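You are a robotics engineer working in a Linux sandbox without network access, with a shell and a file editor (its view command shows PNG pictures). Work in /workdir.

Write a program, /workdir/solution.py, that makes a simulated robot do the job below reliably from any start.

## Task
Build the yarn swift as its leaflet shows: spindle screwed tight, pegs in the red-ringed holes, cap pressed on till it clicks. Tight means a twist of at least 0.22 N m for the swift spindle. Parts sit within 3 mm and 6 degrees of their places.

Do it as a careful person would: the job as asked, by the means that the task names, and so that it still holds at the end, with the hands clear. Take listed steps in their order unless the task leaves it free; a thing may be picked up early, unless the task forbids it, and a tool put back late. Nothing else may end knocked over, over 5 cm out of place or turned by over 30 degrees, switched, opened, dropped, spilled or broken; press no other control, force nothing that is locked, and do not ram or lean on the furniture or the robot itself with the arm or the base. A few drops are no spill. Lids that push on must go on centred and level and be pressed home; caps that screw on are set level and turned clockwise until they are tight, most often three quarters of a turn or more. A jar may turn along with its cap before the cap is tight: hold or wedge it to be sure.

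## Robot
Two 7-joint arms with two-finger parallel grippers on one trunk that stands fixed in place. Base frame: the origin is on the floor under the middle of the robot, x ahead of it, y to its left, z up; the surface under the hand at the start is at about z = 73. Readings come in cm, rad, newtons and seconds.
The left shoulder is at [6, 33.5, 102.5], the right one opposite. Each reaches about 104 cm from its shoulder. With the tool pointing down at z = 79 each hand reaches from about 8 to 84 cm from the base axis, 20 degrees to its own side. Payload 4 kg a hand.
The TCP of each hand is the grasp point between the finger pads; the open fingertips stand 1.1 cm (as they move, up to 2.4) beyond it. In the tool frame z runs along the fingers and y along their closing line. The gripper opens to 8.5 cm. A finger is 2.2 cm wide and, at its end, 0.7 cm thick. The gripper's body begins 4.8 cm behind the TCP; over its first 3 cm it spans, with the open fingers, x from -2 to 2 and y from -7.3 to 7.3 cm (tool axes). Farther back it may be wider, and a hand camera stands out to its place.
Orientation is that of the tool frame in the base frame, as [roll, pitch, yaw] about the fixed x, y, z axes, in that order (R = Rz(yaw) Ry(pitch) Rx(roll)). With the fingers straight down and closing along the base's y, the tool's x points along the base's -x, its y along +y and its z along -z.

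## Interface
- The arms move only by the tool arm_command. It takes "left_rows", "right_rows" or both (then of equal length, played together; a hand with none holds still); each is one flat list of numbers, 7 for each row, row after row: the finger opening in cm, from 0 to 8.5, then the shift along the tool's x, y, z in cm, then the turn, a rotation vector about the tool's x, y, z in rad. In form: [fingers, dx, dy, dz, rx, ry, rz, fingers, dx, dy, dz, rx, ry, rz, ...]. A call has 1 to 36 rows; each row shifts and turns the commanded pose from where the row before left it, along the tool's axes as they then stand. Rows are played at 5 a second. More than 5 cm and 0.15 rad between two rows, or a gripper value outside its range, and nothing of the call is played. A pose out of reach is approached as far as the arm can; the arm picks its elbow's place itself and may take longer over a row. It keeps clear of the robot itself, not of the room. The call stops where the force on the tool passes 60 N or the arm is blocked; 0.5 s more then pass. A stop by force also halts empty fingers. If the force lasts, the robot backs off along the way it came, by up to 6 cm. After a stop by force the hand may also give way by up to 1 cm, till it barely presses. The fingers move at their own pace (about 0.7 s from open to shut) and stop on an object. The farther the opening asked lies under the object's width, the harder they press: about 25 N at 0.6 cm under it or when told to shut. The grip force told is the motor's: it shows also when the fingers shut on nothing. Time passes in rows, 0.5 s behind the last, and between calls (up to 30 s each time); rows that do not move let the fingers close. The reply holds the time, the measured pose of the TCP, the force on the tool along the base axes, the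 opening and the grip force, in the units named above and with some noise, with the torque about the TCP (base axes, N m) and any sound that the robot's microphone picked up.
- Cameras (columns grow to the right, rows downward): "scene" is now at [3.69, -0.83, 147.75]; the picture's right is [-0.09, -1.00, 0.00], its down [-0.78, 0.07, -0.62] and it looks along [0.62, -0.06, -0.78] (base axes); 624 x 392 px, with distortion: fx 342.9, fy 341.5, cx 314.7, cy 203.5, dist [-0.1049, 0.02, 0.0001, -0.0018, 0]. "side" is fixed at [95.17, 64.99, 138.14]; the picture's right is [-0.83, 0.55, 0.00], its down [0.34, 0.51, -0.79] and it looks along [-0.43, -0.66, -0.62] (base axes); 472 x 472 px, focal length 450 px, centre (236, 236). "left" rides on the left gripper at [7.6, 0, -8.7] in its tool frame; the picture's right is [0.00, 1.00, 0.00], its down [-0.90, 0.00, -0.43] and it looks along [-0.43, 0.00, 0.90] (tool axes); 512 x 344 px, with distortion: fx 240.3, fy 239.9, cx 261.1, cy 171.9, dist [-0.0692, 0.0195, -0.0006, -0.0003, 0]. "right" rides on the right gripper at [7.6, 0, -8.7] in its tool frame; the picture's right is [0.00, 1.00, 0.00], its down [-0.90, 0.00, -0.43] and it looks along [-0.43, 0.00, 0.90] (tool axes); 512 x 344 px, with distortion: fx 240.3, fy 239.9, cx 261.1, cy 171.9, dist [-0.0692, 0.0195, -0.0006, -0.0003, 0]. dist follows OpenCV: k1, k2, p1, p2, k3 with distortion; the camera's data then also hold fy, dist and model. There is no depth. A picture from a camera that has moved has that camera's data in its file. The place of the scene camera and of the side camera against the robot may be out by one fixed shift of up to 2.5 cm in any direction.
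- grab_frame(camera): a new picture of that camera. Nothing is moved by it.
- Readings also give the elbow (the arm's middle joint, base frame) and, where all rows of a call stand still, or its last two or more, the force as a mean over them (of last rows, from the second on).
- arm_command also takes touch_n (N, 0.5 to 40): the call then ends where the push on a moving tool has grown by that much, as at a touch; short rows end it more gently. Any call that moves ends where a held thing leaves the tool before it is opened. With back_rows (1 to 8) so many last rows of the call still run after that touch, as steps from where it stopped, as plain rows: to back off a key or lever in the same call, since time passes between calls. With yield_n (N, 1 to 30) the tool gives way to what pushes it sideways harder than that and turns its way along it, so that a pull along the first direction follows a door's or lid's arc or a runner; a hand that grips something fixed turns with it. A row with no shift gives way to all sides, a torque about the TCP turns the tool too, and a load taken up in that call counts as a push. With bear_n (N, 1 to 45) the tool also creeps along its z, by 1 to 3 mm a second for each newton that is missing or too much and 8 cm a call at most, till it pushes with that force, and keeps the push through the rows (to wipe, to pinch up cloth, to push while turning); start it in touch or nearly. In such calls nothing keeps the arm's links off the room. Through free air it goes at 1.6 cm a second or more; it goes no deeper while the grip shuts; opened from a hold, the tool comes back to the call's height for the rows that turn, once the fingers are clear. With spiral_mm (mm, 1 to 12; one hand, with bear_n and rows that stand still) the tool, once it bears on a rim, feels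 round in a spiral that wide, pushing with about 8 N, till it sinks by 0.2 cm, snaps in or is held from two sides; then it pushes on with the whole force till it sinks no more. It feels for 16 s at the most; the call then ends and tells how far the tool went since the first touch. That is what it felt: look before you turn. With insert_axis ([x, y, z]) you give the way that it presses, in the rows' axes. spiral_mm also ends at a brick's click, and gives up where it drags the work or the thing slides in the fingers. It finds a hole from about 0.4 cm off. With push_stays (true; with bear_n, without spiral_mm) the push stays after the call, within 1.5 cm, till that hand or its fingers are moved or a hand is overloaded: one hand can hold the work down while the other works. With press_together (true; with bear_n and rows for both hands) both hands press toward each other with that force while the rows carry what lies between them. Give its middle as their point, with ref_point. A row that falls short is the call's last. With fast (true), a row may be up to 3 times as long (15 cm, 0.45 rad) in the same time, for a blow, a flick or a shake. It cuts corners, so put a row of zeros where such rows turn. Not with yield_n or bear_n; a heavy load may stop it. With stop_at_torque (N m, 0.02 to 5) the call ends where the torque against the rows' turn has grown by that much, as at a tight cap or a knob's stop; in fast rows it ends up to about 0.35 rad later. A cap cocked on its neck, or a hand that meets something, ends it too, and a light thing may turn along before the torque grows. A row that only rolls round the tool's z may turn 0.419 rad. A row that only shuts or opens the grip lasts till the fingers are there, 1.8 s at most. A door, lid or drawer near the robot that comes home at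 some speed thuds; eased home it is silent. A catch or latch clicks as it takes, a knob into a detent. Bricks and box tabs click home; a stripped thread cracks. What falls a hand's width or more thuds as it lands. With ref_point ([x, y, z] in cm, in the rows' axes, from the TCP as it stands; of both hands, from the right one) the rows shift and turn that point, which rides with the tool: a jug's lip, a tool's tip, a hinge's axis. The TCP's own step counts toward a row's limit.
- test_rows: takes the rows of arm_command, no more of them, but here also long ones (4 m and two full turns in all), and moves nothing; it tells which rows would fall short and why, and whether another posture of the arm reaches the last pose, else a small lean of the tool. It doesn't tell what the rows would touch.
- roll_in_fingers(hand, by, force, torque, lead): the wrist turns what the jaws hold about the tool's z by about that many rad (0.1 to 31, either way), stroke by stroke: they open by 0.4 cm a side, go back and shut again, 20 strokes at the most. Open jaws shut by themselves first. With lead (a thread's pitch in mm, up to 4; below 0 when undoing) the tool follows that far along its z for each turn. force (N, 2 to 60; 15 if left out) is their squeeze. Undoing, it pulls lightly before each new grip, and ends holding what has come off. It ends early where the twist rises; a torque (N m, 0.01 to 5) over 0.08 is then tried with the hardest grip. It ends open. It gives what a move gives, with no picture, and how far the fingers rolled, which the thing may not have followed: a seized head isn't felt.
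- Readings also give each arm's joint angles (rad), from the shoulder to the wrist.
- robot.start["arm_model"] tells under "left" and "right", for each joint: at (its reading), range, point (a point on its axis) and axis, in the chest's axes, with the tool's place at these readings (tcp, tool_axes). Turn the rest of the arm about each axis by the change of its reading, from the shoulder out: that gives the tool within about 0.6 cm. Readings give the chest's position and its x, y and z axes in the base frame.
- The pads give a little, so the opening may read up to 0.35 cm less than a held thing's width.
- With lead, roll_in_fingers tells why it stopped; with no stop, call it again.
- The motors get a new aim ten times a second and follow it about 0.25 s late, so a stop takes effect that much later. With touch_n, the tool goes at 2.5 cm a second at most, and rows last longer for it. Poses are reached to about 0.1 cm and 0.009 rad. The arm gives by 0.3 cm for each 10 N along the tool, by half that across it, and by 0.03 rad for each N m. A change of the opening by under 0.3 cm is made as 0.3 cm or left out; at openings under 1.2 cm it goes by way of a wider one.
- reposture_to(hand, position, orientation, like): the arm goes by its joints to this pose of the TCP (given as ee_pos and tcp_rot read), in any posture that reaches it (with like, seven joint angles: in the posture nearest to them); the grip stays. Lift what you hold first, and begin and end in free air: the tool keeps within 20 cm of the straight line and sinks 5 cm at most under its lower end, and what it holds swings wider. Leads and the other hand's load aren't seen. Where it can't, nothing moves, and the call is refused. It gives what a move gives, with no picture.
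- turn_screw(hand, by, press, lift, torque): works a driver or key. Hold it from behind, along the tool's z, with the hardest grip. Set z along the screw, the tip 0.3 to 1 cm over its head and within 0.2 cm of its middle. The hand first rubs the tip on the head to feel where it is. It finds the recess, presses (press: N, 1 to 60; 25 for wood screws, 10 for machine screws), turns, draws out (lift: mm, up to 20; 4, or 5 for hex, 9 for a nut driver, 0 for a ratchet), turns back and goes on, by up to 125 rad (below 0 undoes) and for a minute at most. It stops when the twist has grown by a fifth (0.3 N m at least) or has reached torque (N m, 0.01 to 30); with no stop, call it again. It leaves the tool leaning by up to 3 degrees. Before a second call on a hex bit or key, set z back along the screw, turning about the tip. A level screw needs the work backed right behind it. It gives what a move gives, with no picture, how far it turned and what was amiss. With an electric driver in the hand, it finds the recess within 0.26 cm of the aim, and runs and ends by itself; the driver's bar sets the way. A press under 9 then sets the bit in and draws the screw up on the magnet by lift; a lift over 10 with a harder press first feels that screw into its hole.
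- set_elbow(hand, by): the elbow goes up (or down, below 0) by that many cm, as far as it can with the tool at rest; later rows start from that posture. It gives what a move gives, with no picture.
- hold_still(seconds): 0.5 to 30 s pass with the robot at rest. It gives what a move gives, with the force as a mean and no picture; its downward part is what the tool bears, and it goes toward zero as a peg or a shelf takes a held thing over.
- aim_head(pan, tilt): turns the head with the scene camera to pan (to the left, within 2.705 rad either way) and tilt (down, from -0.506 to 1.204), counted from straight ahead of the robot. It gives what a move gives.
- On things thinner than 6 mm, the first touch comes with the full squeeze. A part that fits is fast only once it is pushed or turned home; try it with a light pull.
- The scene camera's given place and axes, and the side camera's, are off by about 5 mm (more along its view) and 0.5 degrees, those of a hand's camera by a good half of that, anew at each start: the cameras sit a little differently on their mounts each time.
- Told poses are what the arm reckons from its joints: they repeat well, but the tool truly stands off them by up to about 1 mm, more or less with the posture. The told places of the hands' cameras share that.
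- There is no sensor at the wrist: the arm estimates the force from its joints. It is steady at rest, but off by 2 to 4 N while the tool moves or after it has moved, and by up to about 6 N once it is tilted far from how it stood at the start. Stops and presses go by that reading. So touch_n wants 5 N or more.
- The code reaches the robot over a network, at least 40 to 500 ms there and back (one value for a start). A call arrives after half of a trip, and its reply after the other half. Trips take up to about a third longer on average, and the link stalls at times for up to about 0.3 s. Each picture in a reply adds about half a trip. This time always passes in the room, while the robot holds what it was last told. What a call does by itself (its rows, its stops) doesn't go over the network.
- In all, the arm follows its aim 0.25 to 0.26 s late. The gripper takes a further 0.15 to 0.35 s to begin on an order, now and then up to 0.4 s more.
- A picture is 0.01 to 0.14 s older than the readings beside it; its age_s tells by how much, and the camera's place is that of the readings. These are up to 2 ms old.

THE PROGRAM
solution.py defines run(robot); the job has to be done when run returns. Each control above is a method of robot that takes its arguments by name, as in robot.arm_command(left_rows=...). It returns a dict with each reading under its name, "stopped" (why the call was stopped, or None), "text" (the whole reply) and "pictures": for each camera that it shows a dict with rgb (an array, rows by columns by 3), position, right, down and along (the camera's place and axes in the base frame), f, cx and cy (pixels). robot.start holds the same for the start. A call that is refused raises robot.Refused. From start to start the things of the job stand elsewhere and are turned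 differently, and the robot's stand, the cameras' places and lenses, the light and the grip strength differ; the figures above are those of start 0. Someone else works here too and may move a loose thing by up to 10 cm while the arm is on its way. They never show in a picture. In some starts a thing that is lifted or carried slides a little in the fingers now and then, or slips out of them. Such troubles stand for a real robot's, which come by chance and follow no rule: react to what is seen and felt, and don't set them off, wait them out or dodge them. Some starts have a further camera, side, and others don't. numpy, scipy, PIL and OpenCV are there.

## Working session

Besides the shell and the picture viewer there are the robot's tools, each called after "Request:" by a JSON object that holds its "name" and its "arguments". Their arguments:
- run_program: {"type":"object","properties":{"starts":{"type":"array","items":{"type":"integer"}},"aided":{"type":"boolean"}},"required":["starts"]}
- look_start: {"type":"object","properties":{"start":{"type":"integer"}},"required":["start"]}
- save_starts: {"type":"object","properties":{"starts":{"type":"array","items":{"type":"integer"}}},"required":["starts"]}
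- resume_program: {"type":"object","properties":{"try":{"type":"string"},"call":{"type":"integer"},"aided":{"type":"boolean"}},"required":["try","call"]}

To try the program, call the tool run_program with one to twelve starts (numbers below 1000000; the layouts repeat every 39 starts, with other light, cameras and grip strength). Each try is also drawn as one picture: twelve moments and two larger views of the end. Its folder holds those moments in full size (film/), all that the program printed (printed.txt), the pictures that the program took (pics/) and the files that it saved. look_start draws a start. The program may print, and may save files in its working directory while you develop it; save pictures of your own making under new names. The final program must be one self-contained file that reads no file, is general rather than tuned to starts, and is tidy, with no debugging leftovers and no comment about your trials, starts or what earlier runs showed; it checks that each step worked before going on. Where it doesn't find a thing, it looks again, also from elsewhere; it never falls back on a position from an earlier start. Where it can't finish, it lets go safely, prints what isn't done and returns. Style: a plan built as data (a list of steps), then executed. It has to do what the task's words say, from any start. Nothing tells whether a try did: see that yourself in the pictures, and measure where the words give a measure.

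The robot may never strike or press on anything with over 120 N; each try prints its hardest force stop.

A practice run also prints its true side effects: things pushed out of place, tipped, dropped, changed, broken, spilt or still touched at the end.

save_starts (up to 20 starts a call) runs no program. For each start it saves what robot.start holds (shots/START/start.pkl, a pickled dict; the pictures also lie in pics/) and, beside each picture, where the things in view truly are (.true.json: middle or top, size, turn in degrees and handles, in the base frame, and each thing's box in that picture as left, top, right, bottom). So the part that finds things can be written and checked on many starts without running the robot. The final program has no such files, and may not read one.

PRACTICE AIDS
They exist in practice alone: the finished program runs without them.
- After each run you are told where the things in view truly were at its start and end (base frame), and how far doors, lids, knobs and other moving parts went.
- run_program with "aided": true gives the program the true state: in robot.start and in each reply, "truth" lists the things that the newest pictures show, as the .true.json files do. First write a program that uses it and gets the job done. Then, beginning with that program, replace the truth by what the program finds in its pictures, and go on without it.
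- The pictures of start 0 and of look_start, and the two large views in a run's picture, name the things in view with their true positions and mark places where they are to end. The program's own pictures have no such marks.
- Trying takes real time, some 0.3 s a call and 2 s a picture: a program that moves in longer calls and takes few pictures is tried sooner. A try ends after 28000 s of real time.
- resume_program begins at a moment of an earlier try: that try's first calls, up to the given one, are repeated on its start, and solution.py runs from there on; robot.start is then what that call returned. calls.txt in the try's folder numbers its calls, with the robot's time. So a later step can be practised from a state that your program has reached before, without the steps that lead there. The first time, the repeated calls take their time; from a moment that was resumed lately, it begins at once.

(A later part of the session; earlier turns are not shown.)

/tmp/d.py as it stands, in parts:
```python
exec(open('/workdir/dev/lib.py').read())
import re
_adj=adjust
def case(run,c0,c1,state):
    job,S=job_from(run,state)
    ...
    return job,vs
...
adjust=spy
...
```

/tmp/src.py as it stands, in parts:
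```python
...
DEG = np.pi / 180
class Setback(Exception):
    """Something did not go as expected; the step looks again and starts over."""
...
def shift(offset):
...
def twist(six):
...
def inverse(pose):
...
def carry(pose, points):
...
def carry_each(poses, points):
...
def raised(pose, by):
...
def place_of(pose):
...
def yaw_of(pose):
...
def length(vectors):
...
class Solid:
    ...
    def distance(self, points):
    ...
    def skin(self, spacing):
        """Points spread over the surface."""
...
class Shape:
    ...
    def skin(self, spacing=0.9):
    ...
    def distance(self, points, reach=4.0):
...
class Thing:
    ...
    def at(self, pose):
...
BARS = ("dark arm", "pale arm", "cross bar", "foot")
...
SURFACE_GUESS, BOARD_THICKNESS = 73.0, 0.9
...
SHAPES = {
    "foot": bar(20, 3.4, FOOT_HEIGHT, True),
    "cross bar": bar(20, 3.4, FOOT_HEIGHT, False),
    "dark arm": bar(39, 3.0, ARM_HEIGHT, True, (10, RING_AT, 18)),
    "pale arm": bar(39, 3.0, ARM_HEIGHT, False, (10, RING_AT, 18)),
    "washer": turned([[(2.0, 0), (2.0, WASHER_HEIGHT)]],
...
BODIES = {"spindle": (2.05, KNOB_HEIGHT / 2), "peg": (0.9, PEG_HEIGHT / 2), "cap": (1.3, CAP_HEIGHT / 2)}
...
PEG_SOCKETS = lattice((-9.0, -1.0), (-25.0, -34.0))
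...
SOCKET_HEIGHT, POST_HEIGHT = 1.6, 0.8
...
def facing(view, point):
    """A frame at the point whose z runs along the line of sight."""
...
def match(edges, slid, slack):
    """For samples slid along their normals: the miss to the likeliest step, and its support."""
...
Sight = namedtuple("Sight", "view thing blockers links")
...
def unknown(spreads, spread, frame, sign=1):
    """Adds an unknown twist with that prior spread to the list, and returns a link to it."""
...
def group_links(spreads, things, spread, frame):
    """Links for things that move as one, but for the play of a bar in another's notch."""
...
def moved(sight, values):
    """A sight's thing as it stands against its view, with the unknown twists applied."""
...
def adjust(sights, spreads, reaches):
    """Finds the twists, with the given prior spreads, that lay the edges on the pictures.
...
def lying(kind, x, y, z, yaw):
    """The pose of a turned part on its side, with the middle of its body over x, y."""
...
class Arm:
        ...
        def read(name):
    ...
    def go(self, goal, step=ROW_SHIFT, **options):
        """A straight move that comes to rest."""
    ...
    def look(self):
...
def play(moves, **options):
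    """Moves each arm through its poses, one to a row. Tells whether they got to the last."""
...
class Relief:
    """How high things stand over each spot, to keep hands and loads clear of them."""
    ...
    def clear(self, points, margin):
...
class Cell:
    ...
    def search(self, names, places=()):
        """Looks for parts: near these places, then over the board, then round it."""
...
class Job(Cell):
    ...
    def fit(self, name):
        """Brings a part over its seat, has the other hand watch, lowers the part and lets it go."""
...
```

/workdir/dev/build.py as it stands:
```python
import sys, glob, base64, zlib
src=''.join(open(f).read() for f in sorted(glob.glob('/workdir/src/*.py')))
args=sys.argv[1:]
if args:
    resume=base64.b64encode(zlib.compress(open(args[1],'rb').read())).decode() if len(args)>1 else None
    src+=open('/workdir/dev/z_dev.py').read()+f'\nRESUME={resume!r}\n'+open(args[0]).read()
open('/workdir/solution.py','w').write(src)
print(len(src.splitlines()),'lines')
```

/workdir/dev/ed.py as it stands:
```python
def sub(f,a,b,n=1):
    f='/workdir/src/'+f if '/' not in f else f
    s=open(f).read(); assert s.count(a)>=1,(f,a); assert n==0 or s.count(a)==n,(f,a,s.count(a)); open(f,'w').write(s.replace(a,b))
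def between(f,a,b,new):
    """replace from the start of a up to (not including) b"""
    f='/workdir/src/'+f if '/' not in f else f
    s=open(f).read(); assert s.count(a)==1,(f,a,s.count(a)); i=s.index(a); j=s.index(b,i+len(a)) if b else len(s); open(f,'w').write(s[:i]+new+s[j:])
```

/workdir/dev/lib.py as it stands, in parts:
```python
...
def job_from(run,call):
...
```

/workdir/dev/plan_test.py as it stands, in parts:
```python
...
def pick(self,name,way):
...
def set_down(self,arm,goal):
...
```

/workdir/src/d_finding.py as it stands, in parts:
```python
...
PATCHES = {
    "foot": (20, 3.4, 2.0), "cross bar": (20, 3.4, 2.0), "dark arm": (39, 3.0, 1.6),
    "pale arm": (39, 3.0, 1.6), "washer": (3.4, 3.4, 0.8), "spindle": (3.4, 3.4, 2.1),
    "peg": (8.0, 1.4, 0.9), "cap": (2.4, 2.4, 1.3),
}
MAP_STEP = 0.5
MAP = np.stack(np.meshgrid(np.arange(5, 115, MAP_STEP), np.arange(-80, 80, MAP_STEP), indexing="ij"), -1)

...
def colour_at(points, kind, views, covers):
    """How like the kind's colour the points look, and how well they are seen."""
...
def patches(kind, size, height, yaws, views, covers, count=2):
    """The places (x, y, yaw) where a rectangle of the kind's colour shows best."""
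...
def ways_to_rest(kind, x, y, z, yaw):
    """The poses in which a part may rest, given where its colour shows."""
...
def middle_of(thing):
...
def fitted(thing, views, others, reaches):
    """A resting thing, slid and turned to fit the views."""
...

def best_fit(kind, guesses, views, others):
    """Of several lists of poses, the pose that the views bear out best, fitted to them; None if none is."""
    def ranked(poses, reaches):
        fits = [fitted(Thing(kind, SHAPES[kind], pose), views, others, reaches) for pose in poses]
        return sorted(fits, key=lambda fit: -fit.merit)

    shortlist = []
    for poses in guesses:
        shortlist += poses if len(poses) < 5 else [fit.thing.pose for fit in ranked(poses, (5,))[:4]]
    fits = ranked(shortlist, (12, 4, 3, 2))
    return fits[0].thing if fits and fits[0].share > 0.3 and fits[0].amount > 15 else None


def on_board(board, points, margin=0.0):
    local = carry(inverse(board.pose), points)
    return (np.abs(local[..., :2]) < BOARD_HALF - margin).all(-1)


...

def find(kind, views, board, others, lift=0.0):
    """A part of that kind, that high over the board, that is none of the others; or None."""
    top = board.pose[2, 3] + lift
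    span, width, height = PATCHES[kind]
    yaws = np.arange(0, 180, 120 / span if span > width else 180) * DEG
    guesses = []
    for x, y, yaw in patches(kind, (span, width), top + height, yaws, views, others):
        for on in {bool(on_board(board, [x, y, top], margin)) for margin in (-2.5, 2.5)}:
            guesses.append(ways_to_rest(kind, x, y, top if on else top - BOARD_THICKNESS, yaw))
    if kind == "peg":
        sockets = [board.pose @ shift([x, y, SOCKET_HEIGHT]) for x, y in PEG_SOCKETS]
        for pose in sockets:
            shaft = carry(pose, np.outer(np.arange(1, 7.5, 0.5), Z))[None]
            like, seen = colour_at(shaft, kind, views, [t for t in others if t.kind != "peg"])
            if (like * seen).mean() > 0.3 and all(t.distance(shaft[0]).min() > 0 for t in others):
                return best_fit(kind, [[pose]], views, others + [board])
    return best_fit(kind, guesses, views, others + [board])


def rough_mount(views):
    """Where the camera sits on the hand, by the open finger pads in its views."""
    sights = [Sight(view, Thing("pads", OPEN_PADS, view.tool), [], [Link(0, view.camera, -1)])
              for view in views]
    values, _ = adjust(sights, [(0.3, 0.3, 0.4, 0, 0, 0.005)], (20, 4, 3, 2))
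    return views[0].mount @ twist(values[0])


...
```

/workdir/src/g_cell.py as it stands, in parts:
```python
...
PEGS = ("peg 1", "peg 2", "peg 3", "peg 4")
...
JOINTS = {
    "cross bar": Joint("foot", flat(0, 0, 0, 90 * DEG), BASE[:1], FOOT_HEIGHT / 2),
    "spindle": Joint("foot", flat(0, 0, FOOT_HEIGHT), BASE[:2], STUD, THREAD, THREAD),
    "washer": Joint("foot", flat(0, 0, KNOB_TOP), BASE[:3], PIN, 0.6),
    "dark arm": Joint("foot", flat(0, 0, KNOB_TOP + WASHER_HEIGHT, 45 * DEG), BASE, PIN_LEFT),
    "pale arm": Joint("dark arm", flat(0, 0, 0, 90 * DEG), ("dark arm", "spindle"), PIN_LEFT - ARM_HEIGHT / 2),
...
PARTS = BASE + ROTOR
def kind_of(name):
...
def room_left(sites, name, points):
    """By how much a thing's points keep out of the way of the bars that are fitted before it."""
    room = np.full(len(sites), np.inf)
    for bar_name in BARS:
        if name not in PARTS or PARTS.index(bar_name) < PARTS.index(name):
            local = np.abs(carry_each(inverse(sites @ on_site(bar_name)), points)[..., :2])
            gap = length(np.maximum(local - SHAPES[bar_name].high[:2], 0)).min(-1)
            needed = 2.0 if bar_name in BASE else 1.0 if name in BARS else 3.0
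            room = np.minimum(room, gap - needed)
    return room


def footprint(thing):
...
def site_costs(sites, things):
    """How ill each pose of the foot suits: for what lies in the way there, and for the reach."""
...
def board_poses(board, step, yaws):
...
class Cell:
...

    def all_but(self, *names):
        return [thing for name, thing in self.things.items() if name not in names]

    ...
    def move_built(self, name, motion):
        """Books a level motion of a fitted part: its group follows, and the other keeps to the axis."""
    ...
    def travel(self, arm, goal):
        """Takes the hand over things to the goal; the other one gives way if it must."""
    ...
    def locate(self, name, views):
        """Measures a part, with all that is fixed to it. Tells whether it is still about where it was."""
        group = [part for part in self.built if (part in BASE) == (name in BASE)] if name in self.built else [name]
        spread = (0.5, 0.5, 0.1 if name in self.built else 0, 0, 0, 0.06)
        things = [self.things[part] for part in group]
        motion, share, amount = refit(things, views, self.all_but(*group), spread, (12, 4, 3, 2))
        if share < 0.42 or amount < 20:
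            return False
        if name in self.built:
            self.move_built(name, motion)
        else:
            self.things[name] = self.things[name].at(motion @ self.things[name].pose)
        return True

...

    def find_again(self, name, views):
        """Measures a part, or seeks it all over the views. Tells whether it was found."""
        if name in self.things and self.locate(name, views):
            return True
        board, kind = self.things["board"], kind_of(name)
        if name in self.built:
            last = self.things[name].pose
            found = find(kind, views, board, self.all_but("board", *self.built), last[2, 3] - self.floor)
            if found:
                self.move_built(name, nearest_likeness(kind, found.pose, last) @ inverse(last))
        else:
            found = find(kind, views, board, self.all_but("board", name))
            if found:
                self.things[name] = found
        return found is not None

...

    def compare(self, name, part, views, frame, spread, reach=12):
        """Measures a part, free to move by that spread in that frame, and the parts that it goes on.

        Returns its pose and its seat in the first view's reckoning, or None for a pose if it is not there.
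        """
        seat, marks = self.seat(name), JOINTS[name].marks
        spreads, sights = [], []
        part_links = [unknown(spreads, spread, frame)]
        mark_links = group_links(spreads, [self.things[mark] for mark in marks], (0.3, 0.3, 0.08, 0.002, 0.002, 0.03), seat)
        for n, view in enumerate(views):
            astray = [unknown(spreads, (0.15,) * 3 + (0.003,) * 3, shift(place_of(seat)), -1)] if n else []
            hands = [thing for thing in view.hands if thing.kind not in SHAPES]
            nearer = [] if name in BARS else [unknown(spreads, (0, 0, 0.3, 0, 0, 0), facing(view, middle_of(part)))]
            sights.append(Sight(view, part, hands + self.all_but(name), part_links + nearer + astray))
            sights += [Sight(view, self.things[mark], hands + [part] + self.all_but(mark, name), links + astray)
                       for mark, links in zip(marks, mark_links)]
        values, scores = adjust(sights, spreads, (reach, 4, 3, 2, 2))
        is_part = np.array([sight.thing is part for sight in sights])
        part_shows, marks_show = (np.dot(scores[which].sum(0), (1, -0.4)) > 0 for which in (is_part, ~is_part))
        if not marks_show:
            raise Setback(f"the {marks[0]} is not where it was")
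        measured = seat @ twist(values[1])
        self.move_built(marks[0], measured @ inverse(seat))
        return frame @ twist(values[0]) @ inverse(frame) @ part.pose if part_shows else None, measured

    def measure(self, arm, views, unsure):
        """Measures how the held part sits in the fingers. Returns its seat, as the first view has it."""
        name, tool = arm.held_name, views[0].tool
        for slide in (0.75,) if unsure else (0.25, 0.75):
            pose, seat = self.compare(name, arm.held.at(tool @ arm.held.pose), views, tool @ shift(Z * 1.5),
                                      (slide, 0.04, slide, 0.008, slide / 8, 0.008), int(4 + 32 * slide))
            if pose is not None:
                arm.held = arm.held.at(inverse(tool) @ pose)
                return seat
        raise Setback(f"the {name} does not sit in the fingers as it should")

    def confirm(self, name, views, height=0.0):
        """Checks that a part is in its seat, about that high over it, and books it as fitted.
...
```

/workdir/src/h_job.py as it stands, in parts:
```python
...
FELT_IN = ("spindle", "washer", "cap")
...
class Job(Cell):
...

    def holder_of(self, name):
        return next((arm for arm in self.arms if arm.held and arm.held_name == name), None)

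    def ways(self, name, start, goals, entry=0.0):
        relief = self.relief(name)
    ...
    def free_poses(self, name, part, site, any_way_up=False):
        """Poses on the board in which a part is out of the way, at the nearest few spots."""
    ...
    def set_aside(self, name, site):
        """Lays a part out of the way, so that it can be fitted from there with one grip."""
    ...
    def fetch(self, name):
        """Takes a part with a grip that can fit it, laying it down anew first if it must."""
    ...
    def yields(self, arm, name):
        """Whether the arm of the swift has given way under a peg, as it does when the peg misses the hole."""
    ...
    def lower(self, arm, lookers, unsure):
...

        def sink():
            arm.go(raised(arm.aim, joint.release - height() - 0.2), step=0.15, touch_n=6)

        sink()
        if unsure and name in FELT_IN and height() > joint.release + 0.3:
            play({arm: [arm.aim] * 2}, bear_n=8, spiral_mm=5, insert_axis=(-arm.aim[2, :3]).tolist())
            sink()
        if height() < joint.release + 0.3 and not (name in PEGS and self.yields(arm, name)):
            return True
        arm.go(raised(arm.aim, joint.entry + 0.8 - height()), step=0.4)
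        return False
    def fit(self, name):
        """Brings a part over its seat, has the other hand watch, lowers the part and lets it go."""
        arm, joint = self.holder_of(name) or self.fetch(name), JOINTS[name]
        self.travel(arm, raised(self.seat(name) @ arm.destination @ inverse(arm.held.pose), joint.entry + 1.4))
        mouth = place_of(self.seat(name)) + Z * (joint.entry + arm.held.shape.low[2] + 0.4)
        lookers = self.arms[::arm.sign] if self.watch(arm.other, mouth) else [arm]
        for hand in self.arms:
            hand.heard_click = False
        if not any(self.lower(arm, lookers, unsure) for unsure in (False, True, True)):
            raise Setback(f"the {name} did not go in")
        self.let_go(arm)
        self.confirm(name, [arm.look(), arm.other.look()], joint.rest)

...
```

View /tmp/m.png

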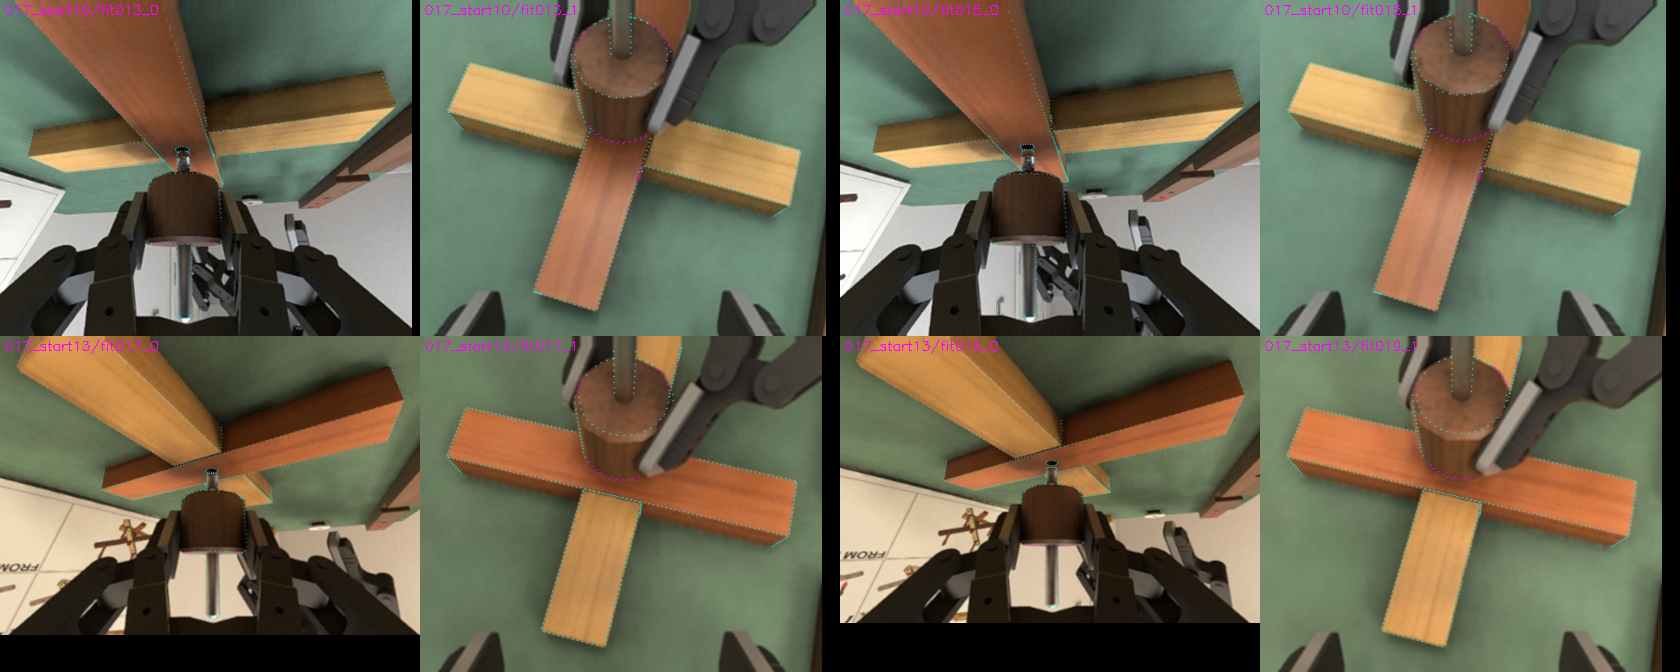

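```bash
cd /workdir && cat > dev/shares.py <<'EOF'
import re,glob,sys,collections,numpy as np
D=collections.defaultdict(list)
for f in sorted(sum([glob.glob(f'runs/{a}_start*/log.txt') for a in sys.argv[1:]],[])):
    ctx=name=None
    for l in open(f):
        w=l.split()
        if w and w[0] in('lower','let_go','tighten','press','inspect','pick','recover','set_down'): ctx=w[0]
        if w and w[0] in('compare','locate','yields'): name=re.sub(r' \d','',' '.join(w[1:])).replace('left ','').replace('right ','')
        m=re.match(r'\s+fit(\d+) (compare|locate|yields)',l)
        if m:
            sc=[(k,float(a),float(b)) for k,a,b in re.findall(r'(\w+):(\d+)/(\d+)',l)]
            def share(s): return sum(a for _,a,b in s)/max(1,sum(b for _,a,b in s))
            tag=f.split('/')[1].replace('_start',':')+'#'+m.group(1)
            if m.group(2)=='compare':
                D[(ctx,name,'part')].append((share([s for s in sc if s[0]==sc[0][0]]),tag)); D[(ctx,'all','marks')].append((share([s for s in sc if s[0]!=sc[0][0]]),tag))
            elif ctx!='recover': D[(ctx,name,m.group(2))].append((share(sc),tag))
for k,v in sorted(D.items()):
    v.sort(); print(k,len(v),'med %.2f'%v[len(v)//2][0],' '.join('%.2f(%s)'%x for x in v[:3]))
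EOF
python3 dev/shares.py 015 016 017
```

```text
('inspect', 'dark arm', 'locate') 16 med 0.74 0.64(016:23#60) 0.67(015:8#69) 0.69(017:14#59)
('inspect', 'foot', 'locate') 16 med 0.78 0.71(017:19#55) 0.71(015:7#66) 0.72(016:23#59)
('let_go', 'all', 'marks') 180 med 0.84 0.70(016:23#26) 0.70(015:4#30) 0.72(016:0#42)
('let_go', 'cap', 'part') 16 med 0.76 0.70(016:3#54) 0.71(016:23#58) 0.73(017:12#53)
('let_go', 'cross bar', 'part') 23 med 0.91 0.87(016:0#8) 0.88(015:0#6) 0.88(017:15#6)
('let_go', 'dark arm', 'part') 18 med 0.82 0.77(016:3#23) 0.78(015:4#30) 0.80(016:0#30)
('let_go', 'foot', 'locate') 23 med 0.89 0.78(017:9#2) 0.79(015:4#2) 0.82(015:7#2)
('let_go', 'pale arm', 'part') 17 med 0.86 0.82(016:11#44) 0.83(015:4#34) 0.83(016:0#34)
('let_go', 'peg', 'part') 67 med 0.71 0.56(016:23#40) 0.63(017:14#35) 0.63(016:29#37)
('let_go', 'spindle', 'part') 21 med 0.65 0.28(017:13#20) 0.34(017:10#16) 0.57(016:0#16)
('let_go', 'washer', 'part') 18 med 0.89 0.83(016:23#22) 0.85(015:8#24) 0.86(017:16#23)
('lower', 'all', 'marks') 402 med 0.84 0.70(015:4#29) 0.72(015:7#25) 0.72(016:3#22)
('lower', 'cap', 'part') 36 med 0.79 0.72(016:3#53) 0.73(017:14#55) 0.73(016:3#52)
('lower', 'cross bar', 'part') 48 med 0.90 0.85(016:23#4) 0.85(015:0#4) 0.85(016:0#6)
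('lower', 'dark arm', 'part') 38 med 0.78 0.71(016:3#22) 0.72(017:12#21) 0.72(017:12#22)
('lower', 'pale arm', 'part') 38 med 0.86 0.66(016:23#28) 0.67(016:23#29) 0.78(017:15#31)
('lower', 'peg', 'part') 138 med 0.71 0.60(016:3#35) 0.61(017:14#33) 0.61(017:14#32)
('lower', 'peg', 'yields') 67 med 0.87 0.66(016:0#41) 0.72(015:4#62) 0.73(015:5#42)
('lower', 'spindle', 'part') 58 med 0.66 0.44(017:16#10) 0.50(016:22#10) 0.51(017:13#13)
('lower', 'washer', 'part') 46 med 0.76 0.68(016:0#22) 0.69(016:0#21) 0.69(017:17#19)
('pick', 'cap', 'locate') 18 med 0.80 0.00(017:17#49) 0.68(017:19#48) 0.75(016:0#59)
('pick', 'cross bar', 'locate') 24 med 0.96 0.92(017:16#3) 0.93(015:3#3) 0.93(016:3#3)
('pick', 'dark arm', 'locate') 19 med 0.86 0.78(017:17#21) 0.79(016:3#20) 0.81(015:4#27)
('pick', 'foot', 'locate') 27 med 0.89 0.00(016:18#2) 0.09(016:0#1) 0.81(017:9#1)
('pick', 'pale arm', 'locate') 23 med 0.84 0.39(017:16#28) 0.40(017:16#33) 0.41(017:16#43)
('pick', 'peg', 'locate') 72 med 0.72 0.51(015:5#51) 0.51(016:0#48) 0.52(015:5#63)
('pick', 'spindle', 'locate') 38 med 0.61 0.20(017:13#23) 0.28(015:3#19) 0.38(015:3#15)
('pick', 'washer', 'locate') 19 med 0.71 0.63(015:4#23) 0.63(016:3#16) 0.65(016:0#20)
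('press', 'all', 'marks') 11 med 0.83 0.79(015:4#70) 0.81(017:15#60) 0.81(016:0#65)
('press', 'cap', 'part') 11 med 0.82 0.77(017:14#57) 0.78(016:0#65) 0.80(015:7#65)
('tighten', 'all', 'marks') 19 med 0.88 0.84(016:3#15) 0.86(017:15#18) 0.86(016:23#18)
('tighten', 'foot', 'locate') 38 med 0.72 0.59(015:0#14) 0.60(016:0#18) 0.60(015:5#14)
('tighten', 'spindle', 'part') 19 med 0.75 0.51(016:3#15) 0.58(016:23#18) 0.66(015:0#15)
```

```bash
cd /workdir && cat > /tmp/e5.py <<'EOF'
exec(open('/workdir/dev/ed.py').read())
between('d_finding.py', 'def best_fit(', 'def on_board(', '''def least_share(kind):
    """The share of its edges that a thing must show, to count as seen."""
    return 0.55 if kind in BARS else 0.4


def best_fit(kind, guesses, views, others, possible=lambda thing: True):
    """Of several lists of poses, the pose that the views bear out best, fitted to them; None if none is."""
    def ranked(fits):
        return sorted(fits, key=lambda fit: -fit.merit)

    fits = []
    for poses in guesses:
        things = [Thing(kind, SHAPES[kind], pose) for pose in poses]
        if len(things) > 4:
            things = [fit.thing for fit in ranked(fitted(thing, views, others, (5,)) for thing in things)[:4]]
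        new = [fitted(thing, views, others, (12, 4, 3, 2)) for thing in things]
        fits = ranked(fits + [fit for fit in new if fit.amount > 15 and possible(fit.thing)])
        if fits and fits[0].share > 0.7:
            break
    return fits[0].thing if fits and fits[0].share > least_share(kind) - 0.1 else None


''')
between('d_finding.py', 'def find(kind', 'def rough_mount(', '''def find(kind, views, board, others, lift=0.0):
    """A part of that kind, that high over the board, that is none of the others; or None."""
    if kind == "peg":
        for x, y in PEG_SOCKETS:
            pose = board.pose @ shift([x, y, SOCKET_HEIGHT])
            shaft = carry(pose, np.outer(np.arange(1, 7.5, 0.5), Z))[None]
            like, seen = colour_at(shaft, kind, views, [t for t in others if t.kind != "peg"])
            if (like * seen).mean() > 0.3 and all(t.distance(shaft[0]).min() > 0 for t in others):
                return best_fit(kind, [[pose]], views, others + [board])
    top = board.pose[2, 3] + lift
    span, width, height = PATCHES[kind]
    yaws = np.arange(0, 180, 120 / span if span > width else 180) * DEG
    guesses = []
    for x, y, yaw in patches(kind, (span, width), top + height, yaws, views, others):
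        for on in {bool(on_board(board, [x, y, top], margin)) for margin in (-2.5, 2.5)}:
            poses = ways_to_rest(kind, x, y, top if on else top - BOARD_THICKNESS, yaw)
            guesses += [[pose @ shift(X * along) for pose in poses] for along in SLIDES[:7 if kind in BARS else 1]]

    def borne(thing):
        sunk = carry(thing.pose, thing.shape.skin())[:, 2].min() < top - 0.5
        return sunk != on_board(board, middle_of(thing), -0.5 if sunk else -1.0)

    return best_fit(kind, guesses, views, others + [board], borne)


''')
sub('d_finding.py', 'MAP_STEP = 0.5\n', '# A bar\'s patch tells its line well, but less well where along it the bar lies.\nSLIDES = (0, 1.5, -1.5, 3, -3, 4.5, -4.5)\nMAP_STEP = 0.5\n')
sub('g_cell.py', '        if share < 0.42 or amount < 20:\n', '        if share < (0.45 if name in self.built else least_share(kind_of(name))) or amount < 20:\n')
between('g_cell.py', '    def compare(self', '    def measure(', '''    def compare(self, name, part, views, frame, spread, reach=12):
        """Measures a part, free to move by that spread in that frame, and the parts that it goes on.

        A part that no hand holds is taken to move with those. Returns its pose, or None if it is
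        not there, and its seat, both in the first view's reckoning.
        """
        seat, marks = self.seat(name), JOINTS[name].marks
        spreads, sights = [], []
        part_links = [unknown(spreads, spread, frame)]
        mark_links = group_links(spreads, [self.things[mark] for mark in marks],
                                 (0.3, 0.3, 0.08, 0.002, 0.002, 0.03), seat)
        part_links += [] if self.holder_of(name) else mark_links[0]
        for n, view in enumerate(views):
            astray = [unknown(spreads, (0.15,) * 3 + (0.003,) * 3, shift(place_of(seat)), -1)] if n else []
            nearer = [] if name in BARS else [unknown(spreads, (0, 0, 0.3, 0, 0, 0), facing(view, middle_of(part)))]
            hands = [thing for thing in view.hands if thing.kind not in SHAPES]
            sights.append(Sight(view, part, hands + self.all_but(name), part_links + nearer + astray))
            sights += [Sight(view, self.things[mark], hands + [part] + self.all_but(mark, name), links + astray)
                       for mark, links in zip(marks, mark_links)]
        values, scores = adjust(sights, spreads, (reach, 4, 3, 2, 2))
        is_part = np.array([sight.thing is part for sight in sights])
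        if np.dot(scores[~is_part].sum(0), (1, -0.5)) <= 0:
            raise Setback(f"the {marks[0]} is not where it was")
        measured = seat @ twist(values[1])
        self.move_built(marks[0], measured @ inverse(seat))
        shows = np.dot(scores[is_part].sum(0), (1, -least_share(part.kind))) > 0
        return moved(Sight(None, part, [], part_links), values).pose if shows else None, measured

''')
sub('h_job.py', '''    def holder_of(self, name):
        return next((arm for arm in self.arms if arm.held and arm.held_name == name), None)

''', '')
sub('g_cell.py', '''    def all_but(self, *names):''', '''    def holder_of(self, name):
        return next((arm for arm in self.arms if arm.held and arm.held_name == name), None)

    def all_but(self, *names):''')
sub('g_cell.py', '''        if name in self.things and self.locate(name, views):
            return True
''', '''        if self.locate(name, views) if name in self.things else self.is_seated(name, views):
            return True
''')
sub('g_cell.py', '''    def find_again(self, name, views):''', '''    def is_seated(self, name, views):
        """Whether a part that is lost from sight stands in its seat. If so, books it as fitted."""
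        if name in JOINTS and set(PARTS[:PARTS.index(name)]) <= set(self.built):
            for height in {0.0, JOINTS[name].rest}:
                with suppress(Setback):
                    self.confirm(name, views[-2:], height)
                    return True
                self.things.pop(name, None)
        return False

    def find_again(self, name, views):''')
sub('h_job.py', '''        def sink():
            arm.go(raised(arm.aim, joint.release - height() - 0.2), step=0.15, touch_n=6)

        sink()
        if unsure and name in FELT_IN and height() > joint.release + 0.3:
            play({arm: [arm.aim] * 2}, bear_n=8, spiral_mm=5, insert_axis=(-arm.aim[2, :3]).tolist())
            sink()
        if height() < joint.release + 0.3 and not (name in PEGS and self.yields(arm, name)):
            return True
''', '''        def sinks(push):
            arm.go(raised(arm.aim, joint.release - height() - 0.2), step=0.15, touch_n=push)
            return height() < joint.release + 0.3

        is_in = sinks(6) or name in FELT_IN and sinks(12)
        if unsure and name in FELT_IN and not is_in:
            play({arm: [arm.aim] * 2}, bear_n=8, spiral_mm=4, insert_axis=(-arm.aim[2, :3]).tolist())
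            is_in = sinks(6)
        if is_in and not (name in PEGS and self.yields(arm, name)):
            return True
''')
sub('h_job.py', '''        arm, joint = self.holder_of(name) or self.fetch(name), JOINTS[name]
        self.travel(''', '''        if name in self.built:
            return
        arm, joint = self.holder_of(name) or self.fetch(name), JOINTS[name]
        self.travel(''')
# ---- room
sub('g_cell.py', '    room = np.full(len(sites), np.inf)\n', '    room = np.inf\n')
sub('g_cell.py', '''    for bar_name in BARS:
        if name not in PARTS or PARTS.index(bar_name) < PARTS.index(name):
''', '''    for bar_name in BARS:
        if name not in PARTS or PARTS.index(bar_name) < max(PARTS.index(name), 1):
''')
EOF
python3 /tmp/e5.py; cat > /tmp/f.py <<'EOF'
exec(open('/workdir/dev/lib.py').read())
run='017_start18'
calls=sorted(int(f.split('_')[-1][:-4]) for f in glob.glob(f'/workdir/runs/{run}/state_*.pkl'))
job,S=job_from(run,calls[0])
foot=job.things['foot'].pose
sites = np.vstack([foot[None], board_poses(job.things["board"], 1.5, np.arange(0, 180, 15))])
costs = site_costs(sites, job.things) + 1.5 * (np.arange(len(sites)) > 0)
t=time.time(); P=job.free_poses('pale arm',job.things['pale arm'],None); print(time.time()-t,len(P),[(p[:2,3].round(0).tolist(),round(yaw_of(p)/DEG)) for p in P[::4]])
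for n in np.argsort(costs)[:14]:
    print(costs[n].round(2),sites[n][:2,3].round(1),round(yaw_of(sites[n])/DEG),[(k,len(job.free_poses(k,t,sites[n]))) for k,t in job.things.items() if k in PARTS[1:] and room_left(sites[n][None],k,footprint(t))[0]<-0.7])
EOF
python3 /tmp/f.py
```

```text
0.06451249122619629 26 [([56.0, -4.0], 90), ([56.0, -7.0], 90), ([59.0, 2.0], 90), ([62.0, 2.0], 90), ([50.0, -19.0], 90), ([77.0, -1.0], 90), ([77.0, -16.0], 90)]
7.57 [59.4  0.5] 105 [('pale arm', 0)]
7.57 [59.4  0.5] 15 [('pale arm', 8)]
7.58 [59.4 -1. ] 105 [('pale arm', 0)]
7.58 [59.4 -1. ] 15 [('pale arm', 8)]
7.63 [59.4 -2.5] 15 [('pale arm', 8)]
7.63 [59.4 -2.5] 105 [('pale arm', 0)]
7.66 [57.9 -1. ] 0 [('pale arm', 8)]
7.66 [57.9 -1. ] 90 [('pale arm', 8)]
7.69 [59.4 -1. ] 0 [('pale arm', 4)]
7.69 [59.4 -1. ] 90 [('pale arm', 0)]
7.7 [59.4 -4. ] 15 [('pale arm', 8)]
7.7 [59.4 -4. ] 105 [('pale arm', 0)]
7.71 [56.4 -1. ] 90 [('pale arm', 8)]
7.71 [56.4 -1. ] 0 [('pale arm', 8)]
```

```bash
cd /workdir && cat > /tmp/e6.py <<'EOF'
exec(open('/workdir/dev/ed.py').read())
between('h_job.py', '    def free_poses(self', '    def set_aside(', '''    def free_poses(self, name, part, site, any_way_up=False):
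        """Poses on the board in which a part is out of the way, at the nearest few spots."""
        board, relief = self.things["board"], Relief(self.all_but(name), self.floor - 1)
        rests = [lying(part.kind, 0, 0, 0, 0)] if part.kind in BODIES else []
        if any_way_up or part.kind not in ("peg", "spindle"):
            rests.append(shift(-Z * part.shape.low[2]))
        poses = np.empty((0, 4, 4))
        for step, margin in ((3.0, 2.2), (1.5, 1.2)):
            spots = board_poses(board, step, np.arange(0, 180 if name in BARS else 360, 10 * step))
            for rest in rests:
                points = carry_each(spots, footprint(part.at(rest)) * [1, 1, 0])
                fit = on_board(board, points, -1.0 if name in BARS else 3.0).all(1)
                fit &= relief.clear(points + Z * (margin / 2 + 0.1), margin)
                if site is not None:
                    fit &= room_left(site, name, points) > margin - 1.2
                poses = np.vstack([poses, spots[fit] @ rest])
            if len(poses):
                break
        middles = carry_each(poses, ((part.shape.low + part.shape.high) / 2)[None])[:, 0]
        far = length(middles - middle_of(part)) + np.maximum(middles[:, 0] - 62, 0)
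        return poses[np.argsort(far)[:48]]

''')
between('h_job.py', '    def make_room(self', '    def fetch(', '''    def in_the_way(self, site):
        loose = [name for name in PARTS[1:] if name in self.things and name not in self.built]
        return [name for name in loose if room_left(site, name, footprint(self.things[name])) < -0.7]

    def make_room(self, site):
        for name in self.in_the_way(site):
            self.set_aside(name, site)

    def set_out(self, name):
        """Puts the foot where there is room for the whole swift, unless it lies there already."""
        missing = [part for part in PARTS if part not in self.things]
        if missing:
            self.search(missing)
        foot = self.things[name].pose
        sites = np.vstack([foot[None], board_poses(self.things["board"], 1.5, np.arange(0, 180, 15))])
        trouble = 1.5 * (np.arange(len(sites)) > 0)
        for site in sites[np.argsort(site_costs(sites, self.things) + trouble)[:40]]:
            if all(len(self.free_poses(part, self.things[part], site)) for part in self.in_the_way(site)):
                self.make_room(site)
                break
        costs = site_costs(sites, self.things) + trouble
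        if costs.argmin() > 0:
            best = np.argsort(costs)[:6]
            ways = self.ways(name, foot, sites[best])
            way = ways[np.argmin(costs[best] + [0.3 * way.cost for way in ways])]
            if way.arm is None:
                raise Setback(f"no hand can take the {name} as it lies")
            self.pick(name, way)
            self.set_down(way.arm, way.goal)
            if not self.locate(name, [way.arm.look()]):
                raise Setback(f"the {name} is not where it was put")
        self.built = [name]

''')
EOF
python3 /tmp/e6.py; sed -i 's/room_left(sites\[n\]\[None\],k,footprint(t))\[0\]/room_left(sites[n],k,footprint(t))/; s/\[:14\]/[:4]/' /tmp/f.py; python3 /tmp/f.py; python3 /tmp/d.py 2>&1 | tail -3 | cut -c1-200; cat dev/plan_test.py | head -40
```

```text
0.04218149185180664 29 [([59.0, -4.0], 90), ([59.0, -1.0], 90), ([56.0, -1.0], 90), ([56.0, 2.0], 90), ([56.0, 5.0], 60), ([47.0, -19.0], 90), ([77.0, -10.0], 90), ([77.0, -19.0], 90)]
7.57 [59.4  0.5] 105 [('pale arm', 48)]
7.57 [59.4  0.5] 15 [('pale arm', 8)]
7.58 [59.4 -1. ] 105 [('pale arm', 48)]
7.58 [59.4 -1. ] 15 [('pale arm', 8)]
(4, 3, 2, 2) [ 0.107  0.16  -0.126 -0.032  0.018  0.001] [-0.185 -0.273  0.013] [[0.0, -0.0, -0.05], [0.07, 0.09, 0.11], [0.0, 0.0, 0.11]] [[18, 123], [23, 76], [36, 98], [10, 102], [28, 78], [33, 102
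(12,) [ 0.189 -0.118 -0.179 -0.006 -0.019 -0.007] [-0.499 -0.417  0.023] [[0.0, 0.0, 0.29], [0.04, 0.01, 0.09], [0.0, 0.0, -0.04]] []
0.5266734332867031
exec(open('/workdir/dev/lib.py').read())
class R: pass
def make(n):
    r=R(); r.start=pickle.load(open(f'/workdir/shots/{n}/start.pkl','rb'))
    j=Job(r); k=0
    for t in truth(n):
        if t.kind=='leaflet': continue
        if t.kind=='peg': k+=1; j.things[f'peg {k}']=t
        elif t.kind=='spindle':
            yaw=np.random.default_rng(n).uniform(0,6.28); j.things['spindle']=t.at(lying('spindle',*t.pose[:2,3],73.9,yaw))
        else: j.things[t.kind]=t
    j.set_board(j.things['board'])
    for a in j.arms:
        a.aim=a.pose=j.rest_pose(a); a.joints=a.chain.solve([a.aim])[0][0]
    return j
def pick(self,name,way):
    self.out+=f' {name[:2]}{name[-1] if name in PEGS else ""}:{way.arm.side[0]}{way.cost:.1f}'
    way.arm.held,way.arm.held_name=self.things.pop(name).at(inverse(way.hold[1])),name
def set_down(self,arm,goal):
    self.things[arm.held_name]=arm.held.at(goal); arm.held=None; self.out+='*'
Job.pick=pick; Job.set_down=set_down; Job.locate=lambda *a:True; Arm.look=lambda s:None
if __name__=='__main__':
  for n in (map(int,sys.argv[1:]) if sys.argv[1:] else range(39)):
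    j=make(n); j.out=''; t0=time.time()
    try:
        j.set_out('foot'); f=j.things['foot'].pose; l=inverse(j.things['board'].pose)@f
        j.out+=f' @{f[:2,3].round(0)}{l[:2,3].round(0)}{yaw_of(l)/DEG%180:.0f} c{site_costs(f[None],j.things)[0]:.1f}'
        for name in PARTS[1:]:
            a=j.fetch(name); j.things[name]=a.held.at(j.seat(name)); a.held=None; j.built.append(name)
    except Setback as e: j.out+=' !!'+str(e)
    print(n,j.out,f'{time.time()-t0:.0f}s',flush=True)
```

```bash
cd /workdir && ls && ls src dev runs && wc -l src/*.py && cat dev/x1.py && python3 dev/build.py dev/x1.py && wc -l solution.py
```

```text
dev
log.txt
pics
runs
shots
solution.py
src
start0
dev:
build.py
cam.py
ed.py
lg.sh
lib.py
m2.py
mont.py
obs.py
plan_test.py
shapefit.py
shares.py
top.py
x1.py
x2.py
z_dev.py

runs:
003_start0
004_start0
005_start0
005_start1
005_start10
005_start12
005_start14
005_start18
005_start22
005_start23
005_start3
005_start30
005_start38
005_start4
006_start0
007_start0
008_start0
008_start1
009_start0
009_start1
009_start4
010_start1
011_start1
012_start1
013_start0
013_start2
013_start3
013_start4
013_start5
013_start6
013_start7
013_start8
014_start2
015_start0
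015_start3
015_start4
015_start5
015_start7
015_start8
016_start0
016_start11
016_start18
016_start22
016_start23
016_start29
016_start3
016_start30
017_start10
017_start12
017_start13
017_start14
017_start15
017_start16
017_start17
017_start18
017_start19
017_start9

src:
a_geometry.py
b_kit.py
c_vision.py
d_finding.py
e_arm.py
f_planning.py
g_cell.py
h_job.py
i_plan.py
  221 src/a_geometry.py
  116 src/b_kit.py
  201 src/c_vision.py
  206 src/d_finding.py
  212 src/e_arm.py
  255 src/f_planning.py
  424 src/g_cell.py
  295 src/h_job.py
   57 src/i_plan.py
 1987 total
ATTEMPTS = 4
2103 lines
2103 solution.py
```

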